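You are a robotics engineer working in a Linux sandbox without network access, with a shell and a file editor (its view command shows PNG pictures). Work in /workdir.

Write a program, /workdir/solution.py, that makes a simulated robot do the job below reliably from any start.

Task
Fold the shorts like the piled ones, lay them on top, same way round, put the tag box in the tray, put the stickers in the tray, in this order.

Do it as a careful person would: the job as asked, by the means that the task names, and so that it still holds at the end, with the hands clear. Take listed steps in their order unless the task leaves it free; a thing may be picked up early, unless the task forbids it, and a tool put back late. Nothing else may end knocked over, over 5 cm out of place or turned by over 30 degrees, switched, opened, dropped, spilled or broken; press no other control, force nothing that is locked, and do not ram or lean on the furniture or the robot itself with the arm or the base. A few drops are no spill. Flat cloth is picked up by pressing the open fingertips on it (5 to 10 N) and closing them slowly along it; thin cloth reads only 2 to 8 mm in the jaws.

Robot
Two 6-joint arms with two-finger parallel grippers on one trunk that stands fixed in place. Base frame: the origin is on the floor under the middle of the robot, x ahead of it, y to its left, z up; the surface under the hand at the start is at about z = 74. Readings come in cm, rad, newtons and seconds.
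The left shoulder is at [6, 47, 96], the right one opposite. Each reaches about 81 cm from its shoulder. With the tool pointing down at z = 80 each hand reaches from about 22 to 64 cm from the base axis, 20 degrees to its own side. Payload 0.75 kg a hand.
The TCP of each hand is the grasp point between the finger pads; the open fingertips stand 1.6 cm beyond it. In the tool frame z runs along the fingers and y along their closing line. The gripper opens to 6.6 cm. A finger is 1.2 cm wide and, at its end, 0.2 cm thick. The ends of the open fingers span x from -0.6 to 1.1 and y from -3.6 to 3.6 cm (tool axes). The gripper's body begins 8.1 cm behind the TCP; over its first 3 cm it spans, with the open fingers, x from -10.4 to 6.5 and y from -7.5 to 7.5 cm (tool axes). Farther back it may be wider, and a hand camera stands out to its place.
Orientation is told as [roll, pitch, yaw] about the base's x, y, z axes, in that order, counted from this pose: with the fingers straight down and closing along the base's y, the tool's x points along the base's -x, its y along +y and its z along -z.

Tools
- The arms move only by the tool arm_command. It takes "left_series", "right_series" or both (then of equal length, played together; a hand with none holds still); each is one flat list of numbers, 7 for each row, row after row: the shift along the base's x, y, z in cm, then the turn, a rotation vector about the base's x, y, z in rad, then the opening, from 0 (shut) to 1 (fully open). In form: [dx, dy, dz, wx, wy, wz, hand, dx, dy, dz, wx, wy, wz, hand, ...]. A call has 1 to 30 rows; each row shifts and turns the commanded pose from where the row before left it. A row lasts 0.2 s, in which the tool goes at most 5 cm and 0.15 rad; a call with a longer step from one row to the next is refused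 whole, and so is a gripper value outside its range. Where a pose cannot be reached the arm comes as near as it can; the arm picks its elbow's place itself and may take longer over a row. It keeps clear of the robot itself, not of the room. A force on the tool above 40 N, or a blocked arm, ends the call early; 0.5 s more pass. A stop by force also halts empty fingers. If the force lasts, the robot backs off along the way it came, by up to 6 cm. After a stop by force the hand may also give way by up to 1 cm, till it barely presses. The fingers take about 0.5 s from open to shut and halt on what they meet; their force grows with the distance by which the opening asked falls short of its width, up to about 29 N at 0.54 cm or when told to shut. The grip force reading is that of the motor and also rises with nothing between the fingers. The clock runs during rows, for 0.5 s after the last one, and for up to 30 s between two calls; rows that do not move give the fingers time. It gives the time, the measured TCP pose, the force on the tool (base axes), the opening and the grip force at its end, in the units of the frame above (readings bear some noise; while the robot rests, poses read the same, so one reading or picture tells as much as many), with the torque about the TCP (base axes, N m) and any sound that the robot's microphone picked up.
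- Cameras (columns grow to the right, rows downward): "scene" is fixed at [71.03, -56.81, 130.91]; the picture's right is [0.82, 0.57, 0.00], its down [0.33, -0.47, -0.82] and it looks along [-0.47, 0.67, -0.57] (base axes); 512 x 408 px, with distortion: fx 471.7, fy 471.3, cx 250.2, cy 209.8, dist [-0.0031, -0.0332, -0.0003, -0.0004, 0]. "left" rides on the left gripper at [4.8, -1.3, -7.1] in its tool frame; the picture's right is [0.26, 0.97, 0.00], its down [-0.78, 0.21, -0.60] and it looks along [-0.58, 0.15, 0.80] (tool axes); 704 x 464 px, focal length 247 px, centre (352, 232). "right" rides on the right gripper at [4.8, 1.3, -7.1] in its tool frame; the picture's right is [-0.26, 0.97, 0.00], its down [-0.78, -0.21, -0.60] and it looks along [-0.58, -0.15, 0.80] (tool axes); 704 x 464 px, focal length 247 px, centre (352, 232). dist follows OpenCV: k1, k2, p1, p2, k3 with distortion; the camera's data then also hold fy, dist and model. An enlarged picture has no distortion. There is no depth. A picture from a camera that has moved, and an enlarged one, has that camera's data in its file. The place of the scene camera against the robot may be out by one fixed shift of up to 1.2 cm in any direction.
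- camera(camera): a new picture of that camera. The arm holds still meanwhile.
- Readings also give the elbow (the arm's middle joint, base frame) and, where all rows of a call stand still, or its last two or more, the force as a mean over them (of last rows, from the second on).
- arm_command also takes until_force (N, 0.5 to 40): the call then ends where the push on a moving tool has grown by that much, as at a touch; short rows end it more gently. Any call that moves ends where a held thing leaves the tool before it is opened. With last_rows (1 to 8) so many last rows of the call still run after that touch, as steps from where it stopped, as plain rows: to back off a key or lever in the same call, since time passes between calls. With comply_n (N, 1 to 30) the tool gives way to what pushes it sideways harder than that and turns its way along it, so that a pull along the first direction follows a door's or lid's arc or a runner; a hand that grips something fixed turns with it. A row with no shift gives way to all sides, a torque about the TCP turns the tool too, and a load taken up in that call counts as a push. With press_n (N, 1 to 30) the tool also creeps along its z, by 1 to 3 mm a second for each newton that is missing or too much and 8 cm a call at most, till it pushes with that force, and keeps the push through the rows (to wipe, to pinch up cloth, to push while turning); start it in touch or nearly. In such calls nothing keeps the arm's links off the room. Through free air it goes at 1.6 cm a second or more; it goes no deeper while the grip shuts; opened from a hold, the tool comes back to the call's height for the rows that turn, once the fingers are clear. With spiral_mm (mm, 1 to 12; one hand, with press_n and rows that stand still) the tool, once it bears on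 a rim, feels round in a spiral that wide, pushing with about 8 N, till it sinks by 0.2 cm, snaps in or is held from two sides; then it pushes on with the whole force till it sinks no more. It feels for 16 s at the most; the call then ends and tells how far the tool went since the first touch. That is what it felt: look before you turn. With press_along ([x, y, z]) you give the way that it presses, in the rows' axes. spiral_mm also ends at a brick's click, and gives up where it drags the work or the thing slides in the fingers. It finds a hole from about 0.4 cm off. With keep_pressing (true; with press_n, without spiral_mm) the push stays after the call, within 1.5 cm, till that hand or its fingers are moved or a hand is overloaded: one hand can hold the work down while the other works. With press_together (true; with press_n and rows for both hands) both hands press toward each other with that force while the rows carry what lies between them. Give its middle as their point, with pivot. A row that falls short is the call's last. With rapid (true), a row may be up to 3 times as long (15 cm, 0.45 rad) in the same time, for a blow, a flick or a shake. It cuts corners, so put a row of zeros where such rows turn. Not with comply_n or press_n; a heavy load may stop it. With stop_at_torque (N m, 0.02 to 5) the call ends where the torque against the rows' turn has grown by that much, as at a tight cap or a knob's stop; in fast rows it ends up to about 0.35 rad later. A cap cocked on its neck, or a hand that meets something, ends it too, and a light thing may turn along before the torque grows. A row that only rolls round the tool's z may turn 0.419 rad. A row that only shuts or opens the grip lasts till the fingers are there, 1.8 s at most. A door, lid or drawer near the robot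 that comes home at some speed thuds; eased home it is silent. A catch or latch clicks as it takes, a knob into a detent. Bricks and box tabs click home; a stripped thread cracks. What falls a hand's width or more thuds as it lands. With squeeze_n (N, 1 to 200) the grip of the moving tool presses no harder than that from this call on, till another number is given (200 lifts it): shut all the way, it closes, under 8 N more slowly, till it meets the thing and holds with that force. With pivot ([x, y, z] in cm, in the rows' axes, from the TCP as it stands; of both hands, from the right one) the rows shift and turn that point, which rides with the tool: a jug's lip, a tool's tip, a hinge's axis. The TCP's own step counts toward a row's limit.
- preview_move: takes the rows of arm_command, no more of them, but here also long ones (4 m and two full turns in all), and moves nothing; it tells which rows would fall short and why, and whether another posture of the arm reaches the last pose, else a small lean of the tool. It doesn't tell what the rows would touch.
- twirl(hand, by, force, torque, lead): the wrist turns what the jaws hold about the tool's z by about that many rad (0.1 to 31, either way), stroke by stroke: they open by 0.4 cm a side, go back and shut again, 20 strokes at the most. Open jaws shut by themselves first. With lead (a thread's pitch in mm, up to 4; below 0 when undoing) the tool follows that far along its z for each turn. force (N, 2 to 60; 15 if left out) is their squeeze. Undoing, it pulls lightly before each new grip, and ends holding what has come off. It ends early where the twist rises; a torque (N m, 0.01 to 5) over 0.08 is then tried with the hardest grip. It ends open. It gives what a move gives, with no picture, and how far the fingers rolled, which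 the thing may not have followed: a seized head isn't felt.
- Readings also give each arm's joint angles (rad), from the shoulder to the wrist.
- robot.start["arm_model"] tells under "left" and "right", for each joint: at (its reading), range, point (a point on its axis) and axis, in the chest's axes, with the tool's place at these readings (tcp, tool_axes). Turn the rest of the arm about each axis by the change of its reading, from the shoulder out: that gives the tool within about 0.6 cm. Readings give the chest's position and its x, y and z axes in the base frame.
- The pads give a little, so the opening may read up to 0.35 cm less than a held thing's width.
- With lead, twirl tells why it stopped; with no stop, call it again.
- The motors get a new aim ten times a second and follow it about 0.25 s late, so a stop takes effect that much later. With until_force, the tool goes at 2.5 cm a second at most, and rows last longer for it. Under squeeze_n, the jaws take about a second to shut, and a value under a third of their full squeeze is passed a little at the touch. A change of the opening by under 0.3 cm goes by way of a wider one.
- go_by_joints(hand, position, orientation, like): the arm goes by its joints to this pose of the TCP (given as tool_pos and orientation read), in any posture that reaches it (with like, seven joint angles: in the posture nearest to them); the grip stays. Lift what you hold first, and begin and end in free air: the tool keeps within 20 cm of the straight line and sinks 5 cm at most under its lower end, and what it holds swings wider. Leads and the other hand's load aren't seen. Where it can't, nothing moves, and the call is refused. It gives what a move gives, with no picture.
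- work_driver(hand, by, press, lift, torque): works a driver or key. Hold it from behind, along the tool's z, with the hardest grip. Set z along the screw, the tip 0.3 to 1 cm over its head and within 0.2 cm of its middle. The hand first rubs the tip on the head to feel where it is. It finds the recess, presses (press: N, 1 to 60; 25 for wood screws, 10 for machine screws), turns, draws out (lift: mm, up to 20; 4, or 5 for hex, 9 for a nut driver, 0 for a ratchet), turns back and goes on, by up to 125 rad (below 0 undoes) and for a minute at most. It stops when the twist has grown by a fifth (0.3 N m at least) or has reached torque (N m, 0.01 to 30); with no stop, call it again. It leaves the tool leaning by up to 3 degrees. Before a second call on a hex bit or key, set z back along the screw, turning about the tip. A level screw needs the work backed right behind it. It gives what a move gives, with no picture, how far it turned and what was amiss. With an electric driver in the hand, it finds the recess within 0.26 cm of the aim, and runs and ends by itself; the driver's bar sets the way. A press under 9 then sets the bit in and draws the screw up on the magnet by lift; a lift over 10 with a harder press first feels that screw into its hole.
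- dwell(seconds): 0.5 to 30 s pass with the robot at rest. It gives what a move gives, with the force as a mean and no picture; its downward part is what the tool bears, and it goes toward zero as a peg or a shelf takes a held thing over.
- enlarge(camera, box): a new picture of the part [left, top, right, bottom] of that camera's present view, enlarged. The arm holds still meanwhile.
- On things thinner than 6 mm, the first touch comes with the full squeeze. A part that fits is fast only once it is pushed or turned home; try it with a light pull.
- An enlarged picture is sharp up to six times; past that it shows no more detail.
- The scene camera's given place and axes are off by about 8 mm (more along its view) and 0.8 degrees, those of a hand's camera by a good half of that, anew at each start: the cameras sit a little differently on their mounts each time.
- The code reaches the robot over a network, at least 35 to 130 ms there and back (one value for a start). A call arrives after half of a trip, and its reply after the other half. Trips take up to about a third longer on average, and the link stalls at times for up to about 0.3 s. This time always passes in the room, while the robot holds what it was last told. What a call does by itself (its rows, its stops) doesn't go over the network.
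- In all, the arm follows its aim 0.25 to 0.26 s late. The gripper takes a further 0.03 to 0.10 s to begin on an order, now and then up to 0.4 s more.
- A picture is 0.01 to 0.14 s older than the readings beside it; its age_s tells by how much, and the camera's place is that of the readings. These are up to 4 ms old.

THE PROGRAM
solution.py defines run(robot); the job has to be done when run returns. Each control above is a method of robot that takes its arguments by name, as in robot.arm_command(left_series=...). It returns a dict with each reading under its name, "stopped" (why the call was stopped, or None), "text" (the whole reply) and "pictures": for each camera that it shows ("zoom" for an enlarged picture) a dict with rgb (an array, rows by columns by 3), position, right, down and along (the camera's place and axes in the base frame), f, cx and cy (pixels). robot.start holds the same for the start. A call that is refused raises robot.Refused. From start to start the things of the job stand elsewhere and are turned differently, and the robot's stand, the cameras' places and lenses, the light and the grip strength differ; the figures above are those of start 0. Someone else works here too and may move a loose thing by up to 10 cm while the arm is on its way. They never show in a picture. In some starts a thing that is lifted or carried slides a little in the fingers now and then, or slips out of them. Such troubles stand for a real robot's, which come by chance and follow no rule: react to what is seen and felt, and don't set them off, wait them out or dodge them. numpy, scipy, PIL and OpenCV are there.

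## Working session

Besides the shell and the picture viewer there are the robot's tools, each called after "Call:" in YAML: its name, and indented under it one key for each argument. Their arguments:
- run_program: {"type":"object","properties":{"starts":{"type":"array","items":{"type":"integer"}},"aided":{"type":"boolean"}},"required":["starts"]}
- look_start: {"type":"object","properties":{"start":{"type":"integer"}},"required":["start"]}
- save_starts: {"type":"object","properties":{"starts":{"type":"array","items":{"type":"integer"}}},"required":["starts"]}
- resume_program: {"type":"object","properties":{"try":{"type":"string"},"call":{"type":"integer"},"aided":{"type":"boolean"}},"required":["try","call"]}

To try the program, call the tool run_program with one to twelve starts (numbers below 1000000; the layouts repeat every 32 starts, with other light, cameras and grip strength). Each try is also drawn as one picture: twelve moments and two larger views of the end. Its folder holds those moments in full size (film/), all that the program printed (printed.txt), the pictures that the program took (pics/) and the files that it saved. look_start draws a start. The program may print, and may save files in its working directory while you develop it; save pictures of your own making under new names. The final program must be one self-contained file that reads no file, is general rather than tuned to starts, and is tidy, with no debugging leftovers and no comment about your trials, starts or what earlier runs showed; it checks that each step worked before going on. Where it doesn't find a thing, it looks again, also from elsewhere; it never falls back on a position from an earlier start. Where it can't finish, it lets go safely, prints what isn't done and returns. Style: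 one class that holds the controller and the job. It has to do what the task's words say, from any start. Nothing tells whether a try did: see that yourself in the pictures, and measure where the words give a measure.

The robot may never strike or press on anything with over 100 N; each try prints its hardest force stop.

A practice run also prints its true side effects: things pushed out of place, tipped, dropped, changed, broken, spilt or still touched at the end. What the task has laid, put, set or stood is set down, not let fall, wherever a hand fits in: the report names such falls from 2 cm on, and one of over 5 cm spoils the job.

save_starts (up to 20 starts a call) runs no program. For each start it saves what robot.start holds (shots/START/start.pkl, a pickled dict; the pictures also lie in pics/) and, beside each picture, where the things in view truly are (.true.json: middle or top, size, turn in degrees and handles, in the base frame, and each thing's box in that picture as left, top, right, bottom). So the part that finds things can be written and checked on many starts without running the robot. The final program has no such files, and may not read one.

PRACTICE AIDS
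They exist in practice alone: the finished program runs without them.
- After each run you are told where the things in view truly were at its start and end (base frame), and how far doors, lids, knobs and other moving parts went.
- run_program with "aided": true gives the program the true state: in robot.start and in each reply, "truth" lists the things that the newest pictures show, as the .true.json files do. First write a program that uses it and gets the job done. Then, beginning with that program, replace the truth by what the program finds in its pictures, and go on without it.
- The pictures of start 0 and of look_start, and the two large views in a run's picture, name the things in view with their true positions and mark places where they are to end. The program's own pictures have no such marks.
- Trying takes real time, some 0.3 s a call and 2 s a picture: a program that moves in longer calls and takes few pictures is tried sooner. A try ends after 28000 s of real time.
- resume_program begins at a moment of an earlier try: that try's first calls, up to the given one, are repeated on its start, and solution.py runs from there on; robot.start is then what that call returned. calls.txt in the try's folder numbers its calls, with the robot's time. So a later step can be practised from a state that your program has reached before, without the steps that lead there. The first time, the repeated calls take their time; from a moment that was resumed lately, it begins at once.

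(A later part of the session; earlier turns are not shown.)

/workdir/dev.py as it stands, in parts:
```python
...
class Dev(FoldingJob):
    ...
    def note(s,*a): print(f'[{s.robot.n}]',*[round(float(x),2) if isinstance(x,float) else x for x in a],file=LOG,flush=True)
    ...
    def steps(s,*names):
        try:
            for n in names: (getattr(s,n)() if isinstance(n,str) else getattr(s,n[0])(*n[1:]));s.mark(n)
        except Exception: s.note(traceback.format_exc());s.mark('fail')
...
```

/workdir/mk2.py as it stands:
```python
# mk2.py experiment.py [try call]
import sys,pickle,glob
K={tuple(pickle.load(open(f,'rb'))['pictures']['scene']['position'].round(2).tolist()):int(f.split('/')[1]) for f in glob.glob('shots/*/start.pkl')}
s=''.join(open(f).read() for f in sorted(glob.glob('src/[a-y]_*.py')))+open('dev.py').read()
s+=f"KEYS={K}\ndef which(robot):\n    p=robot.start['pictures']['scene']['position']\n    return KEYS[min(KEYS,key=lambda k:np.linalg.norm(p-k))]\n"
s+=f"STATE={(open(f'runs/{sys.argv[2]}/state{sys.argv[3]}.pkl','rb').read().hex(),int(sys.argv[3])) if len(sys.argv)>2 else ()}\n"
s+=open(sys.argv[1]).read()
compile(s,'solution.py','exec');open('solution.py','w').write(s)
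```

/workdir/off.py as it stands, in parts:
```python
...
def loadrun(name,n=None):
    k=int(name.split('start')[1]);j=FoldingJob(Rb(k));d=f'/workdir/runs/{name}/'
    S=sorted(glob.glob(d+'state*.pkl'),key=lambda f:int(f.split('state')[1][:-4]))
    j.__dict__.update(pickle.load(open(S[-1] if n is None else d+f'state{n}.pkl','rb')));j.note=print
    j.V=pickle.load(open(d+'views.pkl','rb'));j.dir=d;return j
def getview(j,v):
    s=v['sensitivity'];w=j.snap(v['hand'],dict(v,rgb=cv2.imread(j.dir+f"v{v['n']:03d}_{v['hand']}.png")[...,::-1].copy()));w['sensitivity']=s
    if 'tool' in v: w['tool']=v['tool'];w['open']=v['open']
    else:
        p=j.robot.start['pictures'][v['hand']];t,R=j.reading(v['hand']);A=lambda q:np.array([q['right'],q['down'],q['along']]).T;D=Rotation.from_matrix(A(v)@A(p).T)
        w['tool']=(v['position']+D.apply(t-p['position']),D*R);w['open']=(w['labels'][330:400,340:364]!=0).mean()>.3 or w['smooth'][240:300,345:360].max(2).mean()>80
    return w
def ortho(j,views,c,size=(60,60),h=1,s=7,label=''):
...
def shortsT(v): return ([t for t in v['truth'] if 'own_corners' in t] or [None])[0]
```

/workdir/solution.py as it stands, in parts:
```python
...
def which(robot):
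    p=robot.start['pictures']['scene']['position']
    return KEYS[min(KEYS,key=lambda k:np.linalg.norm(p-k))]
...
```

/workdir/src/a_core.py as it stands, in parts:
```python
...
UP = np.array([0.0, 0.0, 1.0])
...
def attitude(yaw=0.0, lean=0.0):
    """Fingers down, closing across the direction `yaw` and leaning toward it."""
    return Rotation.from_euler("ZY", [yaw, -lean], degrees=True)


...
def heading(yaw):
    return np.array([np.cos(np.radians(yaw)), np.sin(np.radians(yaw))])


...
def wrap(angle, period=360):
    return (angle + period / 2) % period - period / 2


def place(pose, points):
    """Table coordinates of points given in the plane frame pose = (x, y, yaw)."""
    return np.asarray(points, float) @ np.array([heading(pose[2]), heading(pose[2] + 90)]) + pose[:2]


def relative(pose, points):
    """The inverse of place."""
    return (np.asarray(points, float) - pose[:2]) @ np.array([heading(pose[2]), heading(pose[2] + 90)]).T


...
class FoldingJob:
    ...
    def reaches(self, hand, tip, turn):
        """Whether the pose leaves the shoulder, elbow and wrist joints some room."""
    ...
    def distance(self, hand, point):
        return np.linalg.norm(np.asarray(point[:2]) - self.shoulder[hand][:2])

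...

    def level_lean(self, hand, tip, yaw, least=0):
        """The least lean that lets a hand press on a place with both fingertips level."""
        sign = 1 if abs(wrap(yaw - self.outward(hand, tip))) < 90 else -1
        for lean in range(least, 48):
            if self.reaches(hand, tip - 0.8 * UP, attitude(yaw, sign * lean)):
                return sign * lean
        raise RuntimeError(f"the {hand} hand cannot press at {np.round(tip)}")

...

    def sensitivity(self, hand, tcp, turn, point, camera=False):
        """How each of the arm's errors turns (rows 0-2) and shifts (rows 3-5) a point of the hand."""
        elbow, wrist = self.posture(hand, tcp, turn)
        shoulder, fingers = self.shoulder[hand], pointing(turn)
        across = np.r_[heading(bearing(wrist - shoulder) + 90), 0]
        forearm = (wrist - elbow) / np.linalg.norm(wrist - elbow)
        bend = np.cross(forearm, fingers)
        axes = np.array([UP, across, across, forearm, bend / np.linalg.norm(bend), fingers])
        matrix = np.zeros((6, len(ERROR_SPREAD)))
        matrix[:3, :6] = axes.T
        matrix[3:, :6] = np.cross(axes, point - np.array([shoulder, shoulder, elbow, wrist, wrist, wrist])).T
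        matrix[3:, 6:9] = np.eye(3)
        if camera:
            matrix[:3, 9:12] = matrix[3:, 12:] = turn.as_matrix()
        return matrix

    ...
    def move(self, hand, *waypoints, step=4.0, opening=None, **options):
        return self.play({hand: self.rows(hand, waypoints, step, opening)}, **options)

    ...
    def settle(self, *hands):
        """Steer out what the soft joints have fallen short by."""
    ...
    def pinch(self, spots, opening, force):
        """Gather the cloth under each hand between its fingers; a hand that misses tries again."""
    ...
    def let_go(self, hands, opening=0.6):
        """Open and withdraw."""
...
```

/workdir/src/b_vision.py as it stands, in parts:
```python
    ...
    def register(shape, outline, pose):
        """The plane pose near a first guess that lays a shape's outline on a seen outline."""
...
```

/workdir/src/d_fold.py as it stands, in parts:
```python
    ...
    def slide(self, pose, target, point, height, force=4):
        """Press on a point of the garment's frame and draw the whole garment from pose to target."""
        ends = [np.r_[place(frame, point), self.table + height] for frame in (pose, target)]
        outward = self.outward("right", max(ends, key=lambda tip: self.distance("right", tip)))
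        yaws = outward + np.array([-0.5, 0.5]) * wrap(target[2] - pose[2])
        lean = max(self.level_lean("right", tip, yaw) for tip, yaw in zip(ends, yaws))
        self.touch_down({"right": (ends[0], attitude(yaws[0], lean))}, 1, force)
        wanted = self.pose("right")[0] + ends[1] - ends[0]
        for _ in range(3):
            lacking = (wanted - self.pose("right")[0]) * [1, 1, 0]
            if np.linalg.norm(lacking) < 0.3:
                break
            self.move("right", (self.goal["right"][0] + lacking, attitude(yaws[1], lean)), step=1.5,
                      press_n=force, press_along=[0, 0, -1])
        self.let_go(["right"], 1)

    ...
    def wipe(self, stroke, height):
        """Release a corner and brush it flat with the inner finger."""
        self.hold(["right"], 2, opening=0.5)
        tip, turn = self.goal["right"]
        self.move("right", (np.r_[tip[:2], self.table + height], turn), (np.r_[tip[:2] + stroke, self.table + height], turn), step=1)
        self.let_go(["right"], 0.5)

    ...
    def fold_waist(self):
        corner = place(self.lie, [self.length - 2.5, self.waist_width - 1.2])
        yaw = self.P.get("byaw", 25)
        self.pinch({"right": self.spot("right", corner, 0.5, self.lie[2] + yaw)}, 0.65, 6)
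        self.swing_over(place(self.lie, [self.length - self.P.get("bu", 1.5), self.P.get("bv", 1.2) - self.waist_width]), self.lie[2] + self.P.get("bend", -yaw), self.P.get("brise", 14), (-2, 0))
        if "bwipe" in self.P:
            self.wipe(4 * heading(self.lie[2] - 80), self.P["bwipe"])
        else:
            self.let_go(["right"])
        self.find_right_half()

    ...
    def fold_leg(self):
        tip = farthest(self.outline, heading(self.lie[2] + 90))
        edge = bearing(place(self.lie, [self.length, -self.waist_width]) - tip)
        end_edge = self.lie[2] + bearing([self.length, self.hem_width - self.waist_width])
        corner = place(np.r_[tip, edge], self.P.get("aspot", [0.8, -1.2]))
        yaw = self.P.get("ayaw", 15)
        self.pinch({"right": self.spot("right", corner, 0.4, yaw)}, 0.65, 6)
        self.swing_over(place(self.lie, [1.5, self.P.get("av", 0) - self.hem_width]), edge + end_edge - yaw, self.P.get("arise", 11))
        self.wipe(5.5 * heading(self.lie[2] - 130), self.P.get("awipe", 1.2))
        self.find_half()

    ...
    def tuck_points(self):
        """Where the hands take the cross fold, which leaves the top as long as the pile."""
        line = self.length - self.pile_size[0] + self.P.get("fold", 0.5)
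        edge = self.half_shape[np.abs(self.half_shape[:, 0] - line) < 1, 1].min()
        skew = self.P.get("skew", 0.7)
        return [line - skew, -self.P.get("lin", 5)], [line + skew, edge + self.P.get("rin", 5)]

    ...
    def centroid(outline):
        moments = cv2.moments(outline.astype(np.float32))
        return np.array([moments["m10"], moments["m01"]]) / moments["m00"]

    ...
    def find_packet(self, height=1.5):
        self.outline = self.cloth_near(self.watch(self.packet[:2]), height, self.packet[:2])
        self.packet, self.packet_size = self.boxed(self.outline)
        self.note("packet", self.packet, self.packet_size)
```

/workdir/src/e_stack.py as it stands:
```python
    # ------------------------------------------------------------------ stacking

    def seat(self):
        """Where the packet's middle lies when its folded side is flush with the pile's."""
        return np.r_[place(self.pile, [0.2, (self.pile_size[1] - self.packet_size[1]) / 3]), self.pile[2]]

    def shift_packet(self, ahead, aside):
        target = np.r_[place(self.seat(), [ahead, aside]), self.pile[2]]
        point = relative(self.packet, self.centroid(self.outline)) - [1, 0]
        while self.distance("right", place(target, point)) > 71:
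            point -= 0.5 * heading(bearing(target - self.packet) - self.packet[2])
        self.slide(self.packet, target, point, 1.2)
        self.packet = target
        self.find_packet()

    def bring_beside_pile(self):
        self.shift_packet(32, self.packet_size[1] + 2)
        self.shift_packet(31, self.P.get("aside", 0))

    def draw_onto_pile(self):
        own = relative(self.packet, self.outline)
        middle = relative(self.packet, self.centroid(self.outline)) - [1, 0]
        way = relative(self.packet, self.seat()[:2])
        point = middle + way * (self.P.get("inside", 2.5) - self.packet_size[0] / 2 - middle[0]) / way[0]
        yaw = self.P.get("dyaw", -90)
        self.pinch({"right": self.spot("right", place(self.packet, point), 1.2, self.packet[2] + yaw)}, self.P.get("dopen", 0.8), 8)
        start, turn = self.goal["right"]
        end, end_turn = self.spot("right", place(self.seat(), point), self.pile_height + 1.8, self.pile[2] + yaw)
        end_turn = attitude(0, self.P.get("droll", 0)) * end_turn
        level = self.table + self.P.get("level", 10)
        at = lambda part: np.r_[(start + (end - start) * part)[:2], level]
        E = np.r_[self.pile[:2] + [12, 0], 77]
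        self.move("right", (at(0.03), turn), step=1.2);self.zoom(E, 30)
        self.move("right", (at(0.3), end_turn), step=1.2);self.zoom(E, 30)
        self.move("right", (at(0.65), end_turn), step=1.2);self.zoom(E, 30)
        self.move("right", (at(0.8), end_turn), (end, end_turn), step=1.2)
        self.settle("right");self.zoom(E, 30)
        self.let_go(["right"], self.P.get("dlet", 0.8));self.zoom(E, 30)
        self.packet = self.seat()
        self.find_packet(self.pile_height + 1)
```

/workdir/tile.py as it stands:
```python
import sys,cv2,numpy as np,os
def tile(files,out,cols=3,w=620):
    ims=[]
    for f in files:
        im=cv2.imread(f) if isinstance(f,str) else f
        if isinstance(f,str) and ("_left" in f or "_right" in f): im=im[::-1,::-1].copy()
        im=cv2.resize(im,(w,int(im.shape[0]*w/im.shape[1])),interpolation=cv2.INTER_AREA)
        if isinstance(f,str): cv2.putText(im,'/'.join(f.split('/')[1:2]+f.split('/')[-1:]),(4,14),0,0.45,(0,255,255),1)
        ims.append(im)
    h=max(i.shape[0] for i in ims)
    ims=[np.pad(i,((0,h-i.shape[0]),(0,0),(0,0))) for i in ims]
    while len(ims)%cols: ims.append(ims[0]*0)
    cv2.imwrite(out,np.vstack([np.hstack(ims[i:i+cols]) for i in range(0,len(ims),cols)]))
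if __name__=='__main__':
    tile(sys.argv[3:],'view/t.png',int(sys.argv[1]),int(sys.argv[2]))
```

```bash
cd /workdir && python3 - <<'E'
import re
p='src/a_core.py';s=open(p).read()
old=s[s.index("    def level_lean("):s.index("    def sensitivity(")]
new='''    def level_pose(self, hand, tip, yaw, least=0):
        """The yaw nearest to a given one, and the least lean, to press on a place with both fingertips."""
        outward = self.outward(hand, tip)
        sign = 1 if abs(wrap(yaw - outward)) < 90 else -1
        for turned in yaw + np.linspace(0, wrap(outward - yaw, 180), 16):
            for lean in range(least, 48):
                if self.reaches(hand, tip - 0.8 * UP, attitude(turned, sign * lean)):
                    return turned, sign * lean
        raise RuntimeError(f"the {hand} hand cannot press at {np.round(tip)}")

    def spot(self, hand, xy, height, yaw, least=0):
        tip = np.r_[xy, self.table + height]
        return tip, attitude(*self.level_pose(hand, tip, yaw, least))

'''
s=s.replace(old,new);open(p,'w').write(s)
p='src/d_fold.py';s=open(p).read()
s=s.replace('self.level_lean("right", tip, yaw) for','self.level_pose("right", tip, yaw)[1] for')
s=s.replace('''        self.wipe(5.5 * heading(self.lie[2] - 130), self.P.get("awipe", 1.2))
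''','''        if "awipe" in self.P:
            self.wipe(4 * heading(self.lie[2] - 120), self.P["awipe"])
        else:
            self.let_go(["right"])
''')
s=s.replace('self.P.get("skew", 0.7)','self.P.get("skew", 0.3)').replace('self.P.get("bv", 1.2)','self.P.get("bv", 1.6)')
open(p,'w').write(s)
open('src/e_stack.py','w').write('''    # ------------------------------------------------------------------ stacking

    def seat(self):
        """Where the packet's middle lies when its folded sides are flush with the pile's."""
        spare = self.pile_size - self.packet_size
        return np.r_[place(self.pile, [0.2, spare[1] / 3]), self.pile[2]]

    def balance_point(self):
        """The point of the packet's frame at which a pull does not turn it."""
        return relative(self.packet, self.centroid(self.outline)) - [1, 0]

    def shift_packet(self, ahead, aside):
        """Slide the packet to a place beside its seat, pressing as near to its middle as the hand reaches."""
        target = np.r_[place(self.seat(), [ahead, aside]), self.pile[2]]
        middle = self.balance_point()
        lacking = max(0, *(self.distance("right", place(pose, middle)) - 71.5 for pose in (self.packet, target)))
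        point = middle - lacking * heading(self.outward("right", target) - target[2])
        lag = 0.08 * lacking ** 2 * np.clip(relative(self.packet, target[:2])[1] / 30, -1, 1)
        self.note("shift", target, point, lag)
        self.slide(self.packet, np.r_[place(target, point) - place(np.r_[0, 0, target[2] + lag], point), target[2] + lag], point, 1.2, 6)
        self.packet = target
        self.find_packet()

    def bring_behind_pile(self):
        ahead = (self.pile_size[0] + self.packet_size[0]) / 2 + 2.5
        self.shift_packet(ahead + 0.5, self.packet_size[1] + 2)
        self.shift_packet(ahead, 0)

    def draw_onto_pile(self):
        """Lift the packet by the middle of its cross fold and draw it over the pile, toward the robot."""
        middle = self.balance_point()
        point = np.array([self.P.get("inside", 2.5) - self.packet_size[0] / 2, middle[1]])
        for _ in range(3):
            way = point - relative(self.seat(), place(self.packet, point))
            point[1] = middle[1] + (point[0] - middle[0]) * way[1] / way[0]
        start = np.r_[place(self.packet, point), self.table + 1.2]
        yaw, lean = self.level_pose("right", start, self.packet[2] + self.P.get("dyaw", -90))
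        self.note("draw", point, yaw, lean)
        self.pinch({"right": (start, attitude(yaw, lean))}, self.P.get("dopen", 0.8), 8)
        start, turn = self.goal["right"]
        end, end_turn = self.spot("right", place(self.seat(), point), self.pile_height + 1.8,
                                  yaw + self.pile[2] - self.packet[2])
        way = [(np.r_[(start + (end - start) * part)[:2], self.table + 10], attitude_there)
               for part, attitude_there in ((0.03, turn), (0.3, end_turn), (0.8, end_turn))]
        self.move("right", *way, (end, end_turn), step=1.2)
        self.settle("right")
        self.let_go(["right"], self.P.get("dlet", 0.8))
        self.packet = self.seat()
        self.note("seat", self.packet)
        self.find_packet(self.pile_height + 1)

''')
p='src/f_tray.py';s=open(p).read();s=s.replace('bring_beside_pile','bring_behind_pile');open(p,'w').write(s)
E
cat > x3.py <<'E'
def run(robot):
    j=Dev(robot);k=which(robot)
    j.P={11:dict(awipe=2.0),20:dict(awipe=1.7),24:dict(awipe=2.3),31:dict(bu=0.3),17:dict(bu=0.3)}.get(k,{})
    j.steps('survey','bring_waist_near','fold_waist','bring_hem_back','fold_leg','bring_between_hands','tuck_legs','bring_behind_pile','draw_onto_pile','show')
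E
python3 mk2.py x3.py
```

```text
(no output)
```

Call:
run_program:
  starts: [11,15,17,19,20,23,24,25,26,27,29,31]
  aided: true

```text
start 11: the program ran to its end; ended at 362 s after 231 calls; force stops 0; side effects: none; picture: runs/027_start11/film.png
truly, at the start (base frame, cm): red shorts middle [48.8, -23.0, 74.3], its own corners (two of the hem, then the upper outer ends) [[25.0, 8.7, 74.6], [25.0, -54.7, 74.6], [73.0, -42.8, 74.7], [72.9, -3.5, 75.1]], the middle of its top edge [73.0, -23.0, 74.2], 100% lying open; tag box middle [35.8, 35.1, 75.4], turned 178.0 degrees; order tray top [48.0, 21.0, 74.4], turned -90.0 degrees; stickers middle [32.1, 22.2, 75.3], turned -131.0 degrees; tray middle [48.0, 21.0, 76.0], turned -90.0 degrees
truly, at the end (base frame, cm): red shorts middle [65.2, -73.2, 75.0], its own corners (two of the hem, then the upper outer ends) [[71.9, -88.9, 74.2], [74.1, -89.4, 74.1], [81.0, -79.3, 74.5], [79.1, -78.6, 76.3]], the middle of its top edge [80.4, -60.3, 75.7], 30% lying open; tag box middle [35.8, 35.1, 75.4], turned 178.0 degrees; order tray top [48.0, 21.0, 74.4], turned -90.0 degrees; stickers middle [32.1, 22.2, 75.3], turned -131.0 degrees; folded red shorts middle [35.7, -74.5, 76.4], turned -89.0 degrees; tray middle [48.0, 21.0, 76.0], turned -90.0 degrees

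start 15: the program ran to its end; ended at 309 s after 196 calls; force stops 0; side effects: none; picture: runs/027_start15/film.png
truly, at the start (base frame, cm): red shorts middle [48.8, -38.0, 74.3], its own corners (two of the hem, then the upper outer ends) [[25.0, -6.3, 74.6], [25.0, -69.7, 74.6], [73.0, -57.8, 74.7], [72.9, -18.5, 75.1]], the middle of its top edge [73.0, -38.0, 74.2], 100% lying open; tag box middle [33.7, 9.7, 75.4], turned 105.0 degrees; order tray top [48.0, 6.0, 74.4], turned -90.0 degrees; stickers middle [32.0, -1.5, 75.3], turned 155.0 degrees; tray middle [48.0, 6.0, 76.0], turned -90.0 degrees
truly, at the end (base frame, cm): red shorts middle [69.6, -86.5, 74.9], its own corners (two of the hem, then the upper outer ends) [[73.6, -102.7, 74.1], [77.1, -104.0, 74.2], [85.9, -90.8, 74.4], [84.1, -92.3, 76.2]], the middle of its top edge [84.7, -73.5, 76.3], 32% lying open; tag box middle [33.7, 9.7, 75.4], turned 105.0 degrees; order tray top [48.0, 6.0, 74.4], turned -90.0 degrees; stickers middle [32.0, -1.5, 75.3], turned 155.0 degrees; folded red shorts middle [40.2, -87.3, 76.4], turned -92.0 degrees; folded red shorts middle [39.4, -88.4, 74.8], turned -95.0 degrees

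start 17: the program ran to its end; ended at 323 s after 211 calls; force stops 0; side effects: none; picture: runs/027_start17/film.png
truly, at the start (base frame, cm): red shorts middle [48.8, -33.0, 74.3], its own corners (two of the hem, then the upper outer ends) [[25.0, -1.3, 74.6], [25.0, -64.7, 74.6], [73.0, -52.8, 74.7], [72.9, -13.5, 75.1]], the middle of its top edge [73.0, -33.0, 74.2], 100% lying open; tag box middle [32.5, 17.0, 75.4], turned -133.0 degrees; order tray top [48.0, 11.0, 74.4], turned -90.0 degrees; stickers middle [35.4, 4.8, 75.3], turned 6.0 degrees; tray middle [48.0, 11.0, 76.0], turned -90.0 degrees
truly, at the end (base frame, cm): red shorts middle [73.2, -79.9, 75.0], its own corners (two of the hem, then the upper outer ends) [[79.8, -95.8, 74.1], [81.6, -96.2, 74.7], [90.0, -83.9, 74.5], [88.8, -84.5, 75.8]], the middle of its top edge [87.9, -65.6, 75.8], 31% lying open; tag box middle [32.5, 17.0, 75.4], turned -133.0 degrees; order tray top [48.0, 11.0, 74.4], turned -90.0 degrees; stickers middle [35.4, 4.8, 75.3], turned 6.0 degrees; folded red shorts middle [45.8, -83.5, 76.4], turned -87.0 degrees; folded red shorts middle [45.2, -84.7, 74.8], turned -89.0 degrees

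start 19: the program ran to its end; ended at 349 s after 237 calls; force stops 0; side effects: none; picture: runs/027_start19/film.png
truly, at the start (base frame, cm): red shorts middle [53.8, -28.0, 74.3], its own corners (two of the hem, then the upper outer ends) [[30.0, 3.7, 74.6], [30.0, -59.7, 74.6], [78.0, -47.8, 74.7], [77.9, -8.5, 75.1]], the middle of its top edge [78.0, -28.0, 74.2], 100% lying open; tag box middle [41.7, 30.0, 75.4], turned 110.0 degrees; order tray top [53.0, 16.0, 74.4], turned -90.0 degrees; stickers middle [39.2, 14.9, 75.3], turned -32.0 degrees; tray middle [53.0, 16.0, 76.0], turned -90.0 degrees
truly, at the end (base frame, cm): red shorts middle [70.5, -75.6, 75.0], its own corners (two of the hem, then the upper outer ends) [[74.8, -88.2, 74.2], [80.5, -91.9, 74.1], [86.3, -82.0, 74.5], [84.7, -80.8, 75.7]], the middle of its top edge [85.1, -62.4, 74.8], 31% lying open; tag box middle [41.7, 30.0, 75.4], turned 110.0 degrees; order tray top [53.0, 16.0, 74.4], turned -90.0 degrees; stickers middle [39.2, 14.9, 75.3], turned -32.0 degrees; folded red shorts middle [41.7, -78.2, 76.4], turned -87.0 degrees; folded red shorts middle [41.1, -79.5, 74.8], turned -90.0 degrees

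start 20: the program ran to its end; ended at 359 s after 235 calls; force stops 0; side effects: none; picture: runs/027_start20/film.png
truly, at the start (base frame, cm): red shorts middle [48.8, -23.0, 74.3], its own corners (two of the hem, then the upper outer ends) [[25.0, 8.7, 74.6], [25.0, -54.7, 74.6], [73.0, -42.8, 74.7], [72.9, -3.5, 75.1]], the middle of its top edge [73.0, -23.0, 74.2], 100% lying open; tag box middle [32.9, 35.0, 75.4], turned -180.0 degrees; order tray top [48.0, 21.0, 74.4], turned -90.0 degrees; stickers middle [35.0, 15.1, 75.3], turned -150.0 degrees; tray middle [48.0, 21.0, 76.0], turned -90.0 degrees
truly, at the end (base frame, cm): red shorts middle [66.7, -71.3, 74.9], its own corners (two of the hem, then the upper outer ends) [[74.0, -86.9, 74.1], [75.8, -88.0, 74.1], [81.7, -78.7, 74.5], [80.2, -77.4, 76.1]], the middle of its top edge [82.0, -59.2, 75.3], 30% lying open; tag box middle [32.9, 35.0, 75.4], turned -180.0 degrees; order tray top [48.0, 21.0, 74.4], turned -90.0 degrees; stickers middle [35.0, 15.1, 75.3], turned -150.0 degrees; folded red shorts middle [40.3, -72.6, 76.4], turned -89.0 degrees; folded red shorts middle [39.4, -74.0, 74.8], turned -92.0 degrees; tray middle [48.0, 21.0, 76.0], turned -90.0 degrees

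start 23: the program ran to its end; ended at 362 s after 230 calls; force stops 1, the hardest at 40 N; side effects: none; picture: runs/027_start23/film.png
truly, at the start (base frame, cm): red shorts middle [53.8, -18.0, 74.3], its own corners (two of the hem, then the upper outer ends) [[30.0, 13.7, 74.6], [30.0, -49.7, 74.6], [78.0, -37.8, 74.7], [77.9, 1.5, 75.1]], the middle of its top edge [78.0, -18.0, 74.2], 100% lying open; tag box middle [37.6, 37.5, 75.4], turned -171.0 degrees; order tray top [53.0, 26.0, 74.4], turned -90.0 degrees; stickers middle [35.3, 24.2, 75.3], turned 133.0 degrees; tray middle [53.0, 26.0, 76.0], turned -90.0 degrees
truly, at the end (base frame, cm): red shorts middle [74.1, -67.1, 75.0], its own corners (two of the hem, then the upper outer ends) [[76.7, -82.3, 74.1], [83.3, -83.1, 74.2], [90.3, -71.6, 74.3], [88.6, -73.7, 75.9]], the middle of its top edge [89.2, -55.0, 76.5], 31% lying open; tag box middle [37.6, 37.5, 75.4], turned -171.0 degrees; order tray top [53.0, 26.0, 74.4], turned -90.0 degrees; stickers middle [35.3, 24.2, 75.3], turned 133.0 degrees; folded red shorts middle [47.2, -68.1, 76.4], turned -90.0 degrees; folded red shorts middle [46.3, -69.3, 74.8], turned -93.0 degrees; tray middle [53.0, 26.0, 76.0], turned -90.0 degrees

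start 24: the program ran to its end; ended at 344 s after 228 calls; force stops 1, the hardest at 40 N; side effects: none; picture: runs/027_start24/film.png
truly, at the start (base frame, cm): red shorts middle [48.8, -33.0, 74.3], its own corners (two of the hem, then the upper outer ends) [[25.0, -1.3, 74.6], [25.0, -64.7, 74.6], [73.0, -52.8, 74.7], [72.9, -13.5, 75.1]], the middle of its top edge [73.0, -33.0, 74.2], 100% lying open; tag box middle [40.0, 27.9, 75.4], turned -122.0 degrees; order tray top [48.0, 11.0, 74.4], turned -90.0 degrees; stickers middle [34.1, 1.9, 75.3], turned -88.0 degrees; tray middle [48.0, 11.0, 76.0], turned -90.0 degrees
truly, at the end (base frame, cm): red shorts middle [66.6, -81.7, 75.0], its own corners (two of the hem, then the upper outer ends) [[73.3, -97.3, 74.1], [75.6, -97.8, 74.2], [82.2, -87.6, 74.4], [80.3, -88.9, 75.9]], the middle of its top edge [81.8, -69.9, 76.1], 30% lying open; tag box middle [40.0, 27.9, 75.4], turned -122.0 degrees; order tray top [48.0, 11.0, 74.4], turned -90.0 degrees; stickers middle [34.1, 1.9, 75.3], turned -88.0 degrees; folded red shorts middle [39.0, -82.9, 76.4], turned -91.0 degrees; folded red shorts middle [38.3, -84.1, 74.8], turned -93.0 degrees

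start 25: the program ran to its end; ended at 361 s after 230 calls; force stops 0; side effects: none; picture: runs/027_start25/film.png
truly, at the start (base frame, cm): red shorts middle [53.8, -28.0, 74.3], its own corners (two of the hem, then the upper outer ends) [[30.0, 3.7, 74.6], [30.0, -59.7, 74.6], [78.0, -47.8, 74.7], [77.9, -8.5, 75.1]], the middle of its top edge [78.0, -28.0, 74.2], 100% lying open; tag box middle [38.6, 24.1, 75.4], turned 49.0 degrees; order tray top [53.0, 16.0, 74.4], turned -90.0 degrees; stickers middle [38.6, 11.6, 75.3], turned -79.0 degrees; tray middle [53.0, 16.0, 76.0], turned -90.0 degrees
truly, at the end (base frame, cm): red shorts middle [76.2, -75.3, 75.0], its own corners (two of the hem, then the upper outer ends) [[82.2, -90.7, 74.1], [84.7, -92.2, 74.2], [91.9, -82.0, 74.4], [90.2, -81.0, 76.1]], the middle of its top edge [91.7, -62.6, 75.3], 31% lying open; tag box middle [38.6, 24.1, 75.4], turned 49.0 degrees; order tray top [53.0, 16.0, 74.4], turned -90.0 degrees; stickers middle [38.6, 11.6, 75.3], turned -79.0 degrees; folded red shorts middle [50.2, -77.1, 76.4], turned -88.0 degrees; folded red shorts middle [49.5, -78.3, 74.8], turned -90.0 degrees

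start 26: the program ran to its end; ended at 315 s after 200 calls; force stops 0; side effects: none; picture: runs/027_start26/film.png
truly, at the start (base frame, cm): red shorts middle [48.8, -38.0, 74.3], its own corners (two of the hem, then the upper outer ends) [[25.0, -6.3, 74.6], [25.0, -69.7, 74.6], [73.0, -57.8, 74.7], [72.9, -18.5, 75.1]], the middle of its top edge [73.0, -38.0, 74.2], 100% lying open; tag box middle [34.4, 12.5, 75.4], turned 113.0 degrees; order tray top [48.0, 6.0, 74.4], turned -90.0 degrees; stickers middle [32.5, 2.0, 75.3], turned 33.0 degrees; tray middle [48.0, 6.0, 76.0], turned -90.0 degrees
truly, at the end (base frame, cm): red shorts middle [70.2, -87.6, 74.9], its own corners (two of the hem, then the upper outer ends) [[74.7, -104.0, 74.2], [76.9, -105.2, 75.2], [85.8, -92.5, 74.5], [83.6, -95.1, 75.9]], the middle of its top edge [85.6, -76.3, 76.5], 31% lying open; tag box middle [34.4, 12.5, 75.4], turned 113.0 degrees; order tray top [48.0, 6.0, 74.4], turned -90.0 degrees; stickers middle [32.5, 2.0, 75.3], turned 33.0 degrees; folded red shorts middle [40.7, -87.8, 76.4], turned -93.0 degrees; folded red shorts middle [39.9, -88.6, 74.8], turned -96.0 degrees

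start 27: the program ran to its end; ended at 356 s after 233 calls; force stops 1, the hardest at 40 N; side effects: none; picture: runs/027_start27/film.png
truly, at the start (base frame, cm): red shorts middle [53.8, -23.0, 74.3], its own corners (two of the hem, then the upper outer ends) [[30.0, 8.7, 74.6], [30.0, -54.7, 74.6], [78.0, -42.8, 74.7], [77.9, -3.5, 75.1]], the middle of its top edge [78.0, -23.0, 74.2], 100% lying open; tag box middle [36.9, 28.3, 75.4], turned -2.0 degrees; order tray top [53.0, 21.0, 74.4], turned -90.0 degrees; stickers middle [33.1, 15.6, 75.3], turned 167.0 degrees; tray middle [53.0, 21.0, 76.0], turned -90.0 degrees
truly, at the end (base frame, cm): red shorts middle [70.8, -72.4, 74.9], its own corners (two of the hem, then the upper outer ends) [[75.9, -88.4, 74.1], [78.7, -89.4, 74.6], [87.0, -76.9, 74.5], [85.1, -78.7, 76.2]], the middle of its top edge [86.1, -59.6, 76.1], 32% lying open; tag box middle [36.9, 28.3, 75.4], turned -2.0 degrees; order tray top [53.0, 21.0, 74.4], turned -90.0 degrees; stickers middle [33.1, 15.6, 75.3], turned 167.0 degrees; folded red shorts middle [44.7, -74.2, 76.4], turned -88.0 degrees; folded red shorts middle [43.8, -75.4, 74.8], turned -91.0 degrees; tray middle [53.0, 21.0, 76.0], turned -90.0 degrees

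start 29: the program ran to its end; ended at 375 s after 230 calls; force stops 0; side effects: none; picture: runs/027_start29/film.png
truly, at the start (base frame, cm): red shorts middle [53.8, -28.0, 74.3], its own corners (two of the hem, then the upper outer ends) [[30.0, 3.7, 74.6], [30.0, -59.7, 74.6], [78.0, -47.8, 74.7], [77.9, -8.5, 75.1]], the middle of its top edge [78.0, -28.0, 74.2], 100% lying open; tag box middle [41.4, 32.0, 75.4], turned 22.0 degrees; order tray top [53.0, 16.0, 74.4], turned -90.0 degrees; stickers middle [38.7, 13.0, 75.3], turned 10.0 degrees; tray middle [53.0, 16.0, 76.0], turned -90.0 degrees
truly, at the end (base frame, cm): red shorts middle [73.7, -75.2, 75.0], its own corners (two of the hem, then the upper outer ends) [[76.4, -91.5, 74.1], [82.6, -92.7, 74.2], [89.2, -82.2, 74.5], [88.0, -80.9, 76.4]], the middle of its top edge [89.3, -62.5, 74.9], 32% lying open; tag box middle [41.4, 32.0, 75.4], turned 22.0 degrees; order tray top [53.0, 16.0, 74.4], turned -90.0 degrees; stickers middle [38.7, 13.0, 75.3], turned 10.0 degrees; folded red shorts middle [46.2, -76.9, 76.4], turned -89.0 degrees; folded red shorts middle [45.4, -78.3, 74.8], turned -91.0 degrees

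start 31: the program ran to its end; ended at 369 s after 233 calls; force stops 1, the hardest at 40 N; side effects: none; picture: runs/027_start31/film.png
truly, at the start (base frame, cm): red shorts middle [48.8, -28.0, 74.3], its own corners (two of the hem, then the upper outer ends) [[25.0, 3.7, 74.6], [25.0, -59.7, 74.6], [73.0, -47.8, 74.7], [72.9, -8.5, 75.1]], the middle of its top edge [73.0, -28.0, 74.2], 100% lying open; tag box middle [32.7, 23.2, 75.4], turned -11.0 degrees; order tray top [48.0, 16.0, 74.4], turned -90.0 degrees; stickers middle [33.3, 13.8, 75.3], turned -49.0 degrees; tray middle [48.0, 16.0, 76.0], turned -90.0 degrees
truly, at the end (base frame, cm): red shorts middle [67.9, -76.7, 74.9], its own corners (two of the hem, then the upper outer ends) [[72.6, -92.4, 74.1], [76.5, -93.8, 74.2], [82.6, -84.6, 74.4], [81.9, -82.2, 76.5]], the middle of its top edge [83.7, -64.9, 75.0], 31% lying open; tag box middle [32.7, 23.2, 75.4], turned -11.0 degrees; order tray top [48.0, 16.0, 74.4], turned -90.0 degrees; stickers middle [33.3, 13.8, 75.3], turned -49.0 degrees; folded red shorts middle [41.4, -77.2, 76.4], turned -92.0 degrees; folded red shorts middle [40.2, -78.1, 74.8], turned -95.0 degrees; tray middle [48.0, 16.0, 76.0], turned -90.0 degrees
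```

```bash
cd /workdir; python3 rep.py 027 | cut -c1-200; grep -h "draw \[" runs/027_*/log.txt
```

```text
start11 {awipe:2.0} A [-0.2 0.9 2.2] B [-2. 0.4 2.1] top 2.7 pk [27.2 29.4]
    ! [149] STOP stopped in row 3 (right hand): the held thing left the tool; the commanded pose is now the measured one stopped in row 3 (right hand): the 
    !     raise RuntimeError("the fingers got no hold of the cloth")
    ! RuntimeError: the fingers got no hold of the cloth
start15 {} A [0.9 2. 1.7] B [-2. -1.6 2.1] top 2.5 pk [28.1 30.8]
    !     raise RuntimeError("the fingers got no hold of the cloth")
    ! RuntimeError: the fingers got no hold of the cloth
start17 {bu:0.3} A [1.5 1.2 2.1] B [-1.2 -0.5 1.8] top 2.5 pk [27.5 30.3]
    !     raise RuntimeError("the fingers got no hold of the cloth")
    ! RuntimeError: the fingers got no hold of the cloth
start19 {} A [3.3 4.4 1.4] B [-1.5 1.3 1.6] top 2.4 pk [27.4 29.8]
    !     raise RuntimeError("the fingers got no hold of the cloth")
    ! RuntimeError: the fingers got no hold of the cloth
start20 {awipe:1.7} A [0.6 1.1 2.1] B [-1.5 1. 2. ] top 2.7 pk [26.8 29.3]
    !     raise RuntimeError("the fingers got no hold of the cloth")
    ! RuntimeError: the fingers got no hold of the cloth
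start23 {} A [0.9 2.8 2.6] B [-1.3 -1.9 2. ] top 3.5 pk [28.  29.5]
    ! [153] STOP stopped in row 3 (left hand): the held thing left the tool; the commanded pose is now the measured one stopped in row 3 (left hand): the he
    ! [208] STOP stopped in row 17 (right hand): the force on the tool passed its limit at 40 N (the readings are from after the stop); the commanded pose i
    !     raise RuntimeError("the fingers got no hold of the cloth")
    ! RuntimeError: the fingers got no hold of the cloth
start24 {awipe:2.3} A [-0. 0.7 2.6] B [-2.1 -1.2 2. ] top 2.5 pk [27.1 29. ]
    ! [206] STOP stopped in row 17 (right hand): the force on the tool passed its limit at 40 N (the readings are from after the stop); the commanded pose i
    !     raise RuntimeError("the fingers got no hold of the cloth")
    ! RuntimeError: the fingers got no hold of the cloth
start25 {} A [1.5 2.1 2.8] B [-1.6 1.1 2. ] top 2.7 pk [27.5 29.6]
    !     raise RuntimeError("the fingers got no hold of the cloth")
    ! RuntimeError: the fingers got no hold of the cloth
start26 {} A [1.5 1.8 2.5] B [-2.4 -2.9 2. ] top 2.7 pk [27.5 30.5]
    ! [119] STOP stopped in row 3 (left hand): the held thing left the tool; the commanded pose is now the measured one stopped in row 3 (left hand): the he
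    !     raise RuntimeError("the fingers got no hold of the cloth")
    ! RuntimeError: the fingers got no hold of the cloth
start27 {} A [1.7 1.8 3. ] B [-1.8 -1.6 2.4] top 3.0 pk [28.3 30.5]
    ! [219] STOP stopped in row 4 (right hand): the force on the tool passed its limit at 40 N (the readings are from after the stop); the commanded pose is
    !     raise RuntimeError("the fingers got no hold of the cloth")
    ! RuntimeError: the fingers got no hold of the cloth
start29 {} A [1.8 2.5 2.8] B [-1.3 1.5 2.3] top 2.7 pk [27.5 30.3]
    !     raise RuntimeError("the fingers got no hold of the cloth")
    ! RuntimeError: the fingers got no hold of the cloth
start31 {bu:0.3} A [1.6 1.3 2.6] B [-0.9 1.3 2.3] top 2.5 pk [27.6 29.9]
    ! [155] STOP stopped in row 3 (left hand): the held thing left the tool; the commanded pose is now the measured one stopped in row 3 (left hand): the he
    ! [220] STOP stopped in row 4 (right hand): the force on the tool passed its limit at 40 N (the readings are from after the stop); the commanded pose is
    !     raise RuntimeError("the fingers got no hold of the cloth")
    ! RuntimeError: the fingers got no hold of the cloth
[204] draw [-26.1   1.5] -90.59 0
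[169] draw [-26.5   2.2] -91.15 0
[187] draw [-26.3   2.1] -86.03 0
[210] draw [-25.4   0.7] -88.4 0
[208] draw [-25.4   1. ] -92.29 0
[207] draw [-25.8   0.7] -91.04 0
[205] draw [-25.7   1.4] -89.74 0
[203] draw [-25.6   0.4] -89.93 0
[173] draw [-25.9   1.7] -92.31 0
[209] draw [-25.9   0.8] -89.92 0
[203] draw [-25.8   0.8] -91.11 0
[210] draw [-25.9  -0. ] -92.6 0
```

```bash
cd /workdir && grep -h -E "shift|\] packet|pile \[" runs/027_start25/log.txt runs/027_start17/log.txt | cut -c1-150; python3 - <<'E'
from off import *
ims=[]
for k in (25,17,19,11):
    j=loadrun(f'027_start{k}');R=[getview(j,v) for v in j.V if v['hand']=='right'][-4:]
    c=j.pile[:2]+[15,0]
    for pair in ((0,1),(2,3)):
        im,px=ortho(j,[R[i] for i in pair],c,(70,46),1.5,6,str(k));ims.append(im)
        cv2.polylines(im,[px(place(j.pile,np.array([[1,1],[1,-1],[-1,-1],[-1,1]])*j.pile_size/2))],True,(0,255,0),1)
tile(ims,'view/t.png',8,240)
E
```

```text
[55] shorts [ 29.7 -28.1  -0.2] 47.37 31.5 19.62 pile [ 49.7 -76.5  -0. ] [26.7 29.8] 3.36
[164] packet [ 41.8 -13.5  -0.6] [27.5 29.6]
[164] shift [ 80.1 -44.8  -0. ] [-2.6  1. ] -0.07
[184] packet [ 78.6 -45.6   1. ] [28.1 29.6]
[184] shift [ 79.6 -76.5  -0. ] [-7.1  3.1] -2.27
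[203] packet [ 63.5 -76.9   0.1] [56.3 31. ]
[54] shorts [ 24.7 -33.4  -0.4] 47.48 31.5 19.63 pile [ 46.8 -83.3   2.3] [27.2 30. ] 3.25
[148] packet [ 38.8 -19.4  -4.1] [27.5 30.3]
[148] shift [ 76.  -49.9   2.3] [-2.1  1.1] -0.0
[168] packet [ 75.  -50.6   3.9] [28. 30.]
[168] shift [ 76.8 -82.1   2.3] [-6.6  3.6] -1.93
[187] packet [ 60.5 -83.    4. ] [57.6 31. ]
```

View /workdir/view/t.png

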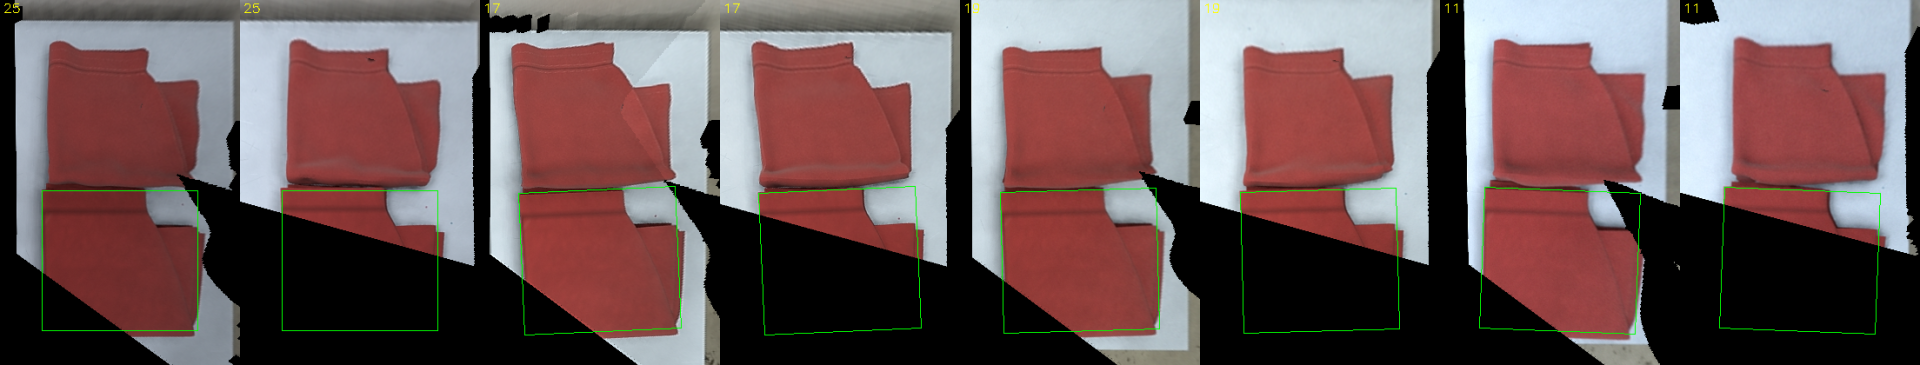

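```bash
cd /workdir && python3 - <<'E'
from off import *
import re
np.set_printoptions(precision=1)
first=True
for d in sorted(glob.glob('runs/027*')):
    L=open(d+'/log.txt').read();n=int(re.search(r'\[(\d+)\] ===== tuck',L)[1])
    j=loadrun(d[5:],n);T=[shortsT(v) for v in j.V if v['n']<=n and shortsT(v)][-1]
    if first: print(T);print([q for v in j.V for q in v['truth'] if q['name'].startswith('folded')][0]);first=False
    P=max([q for v in j.V for q in v['truth'] if q['name'].startswith('folded')][:2],key=lambda q:q['centre'][2])
    pose,m=j.register(j.pile_shape,j.outline,j.packet)
    # truth of packet carried to the pile by the fitted poses, in the true pile frame
    pts=np.array(T['own_corners']+[T['neck']]+T['corners'])[:,:2]
    c=relative(np.r_[P['centre'][:2],P['yaw']+90],place(j.pile,relative(pose,pts)))
    print(d[9:],'boxed-reg',j.packet-pose,'miss',np.percentile(m,[0,10,50,90,100]),'size',j.packet_size,'true',np.ptp(c,axis=0),'OUT',np.r_[c.max(0),-c.min(0)]-np.array([13.9,15.85]*2),'pile err',relative(np.r_[P['centre'][:2],P['yaw']+90],j.pile[:2]),round(j.pile[2]-P['yaw']-90,1))
E
```

```text
{'name': 'red shorts', 'centre': [38.0, -8.7, 75.0], 'corners': [[53.2, 4.4, 75.5], [27.0, 3.8, 74.8], [27.8, -23.6, 74.4], [46.8, -25.0, 74.1]], 'top_z': 78.1, 'own_corners': [[44.6, -24.4, 74.2], [46.8, -25.0, 74.1], [53.8, -14.8, 74.5], [51.9, -14.0, 76.3]], 'lies_open': 0.3, 'neck': [53.2, 4.4, 75.5]}
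{'name': 'folded red shorts', 'centre': [38.6, -74.0, 76.4], 'size': [31.7, 27.8, 1.6], 'yaw': -91.0, 'tilt': 0, 'foot_top_z': [75.6, 77.2]}
start11 boxed-reg [-0.2  0.2 -0.8] miss [-0.5 -0.3 -0.   0.6  1.4] size [27.2 29.4] true [26.3 29.3] OUT [-0.6 -0.7 -0.9 -1.7] pile err [-0.2  0.6] -1.1
start15 boxed-reg [ 0.1 -0.1  0. ] miss [-0.2  0.   0.3  0.6  1.1] size [28.1 30.8] true [27.5 31.5] OUT [ 0.5  0.2 -0.8 -0.4] pile err [-0.9  0.6] -1.3
start17 boxed-reg [0.1 0.2 0.7] miss [-1.5 -0.4  0.   0.3  0.8] size [27.5 30.3] true [27.8 30.2] OUT [ 0.  -0.1  0.  -1.4] pile err [-0.9  0.3] -0.7
start19 boxed-reg [-0.4  0.6 -0.9] miss [-1.2 -0.6  0.   1.   1.6] size [27.4 29.8] true [26.8 31. ] OUT [-0.4  0.8 -0.6 -1.5] pile err [-0.6  0.7] -1.4
start20 boxed-reg [-0.3  0.2 -1.4] miss [-0.9 -0.4  0.   0.9  1.4] size [26.8 29.3] true [27.1 30. ] OUT [-0.5 -0.2 -0.2 -1.5] pile err [-0.8  0.6] -1.3
start23 boxed-reg [-0.3  0.5 -1.2] miss [-0.8 -0.3  0.2  0.9  1.2] size [28.  29.5] true [27.4 29.5] OUT [ 0.   0.  -0.4 -2.2] pile err [-0.1  0.3] -1.0
start24 boxed-reg [-0.2  0.4 -0.5] miss [-0.9 -0.5  0.   0.8  1.4] size [27.1 29. ] true [26.1 29.5] OUT [ 0.7  0.  -2.4 -2.2] pile err [1.3 1.4] 0.4
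start25 boxed-reg [-0.2  0.2  0. ] miss [-0.5 -0.3  0.2  0.6  1.3] size [27.5 29.6] true [27.6 29.7] OUT [-0.2 -0.7  0.  -1.3] pile err [-0.7  0.5] -1.0
start26 boxed-reg [ 0.1  0.  -0.1] miss [-1.2 -0.1  0.2  0.5  1.4] size [27.5 30.5] true [27.8 30.9] OUT [ 0.1  0.2 -0.1 -1.1] pile err [-0.4  0.7] -1.4
start27 boxed-reg [ 0.1  0.1 -0.4] miss [-0.3  0.   0.2  0.6  1.4] size [28.3 30.5] true [27.1 30.6] OUT [ 1.2  0.1 -1.9 -1.2] pile err [0.2 1.1] 0.2
start29 boxed-reg [-0.2  0.2 -0.7] miss [-0.6 -0.1  0.2  1.   1.9] size [27.5 30.3] true [26.7 31.1] OUT [-0.2  0.3 -0.8 -0.9] pile err [-0.2  0.7] -1.2
start31 boxed-reg [-0.3  0.4 -0.9] miss [-0.9 -0.4  0.1  1.   1.6] size [27.6 29.9] true [26.5 30.2] OUT [ 0.5 -0.2 -1.8 -1.3] pile err [-0.2  1.3] -1.0
```

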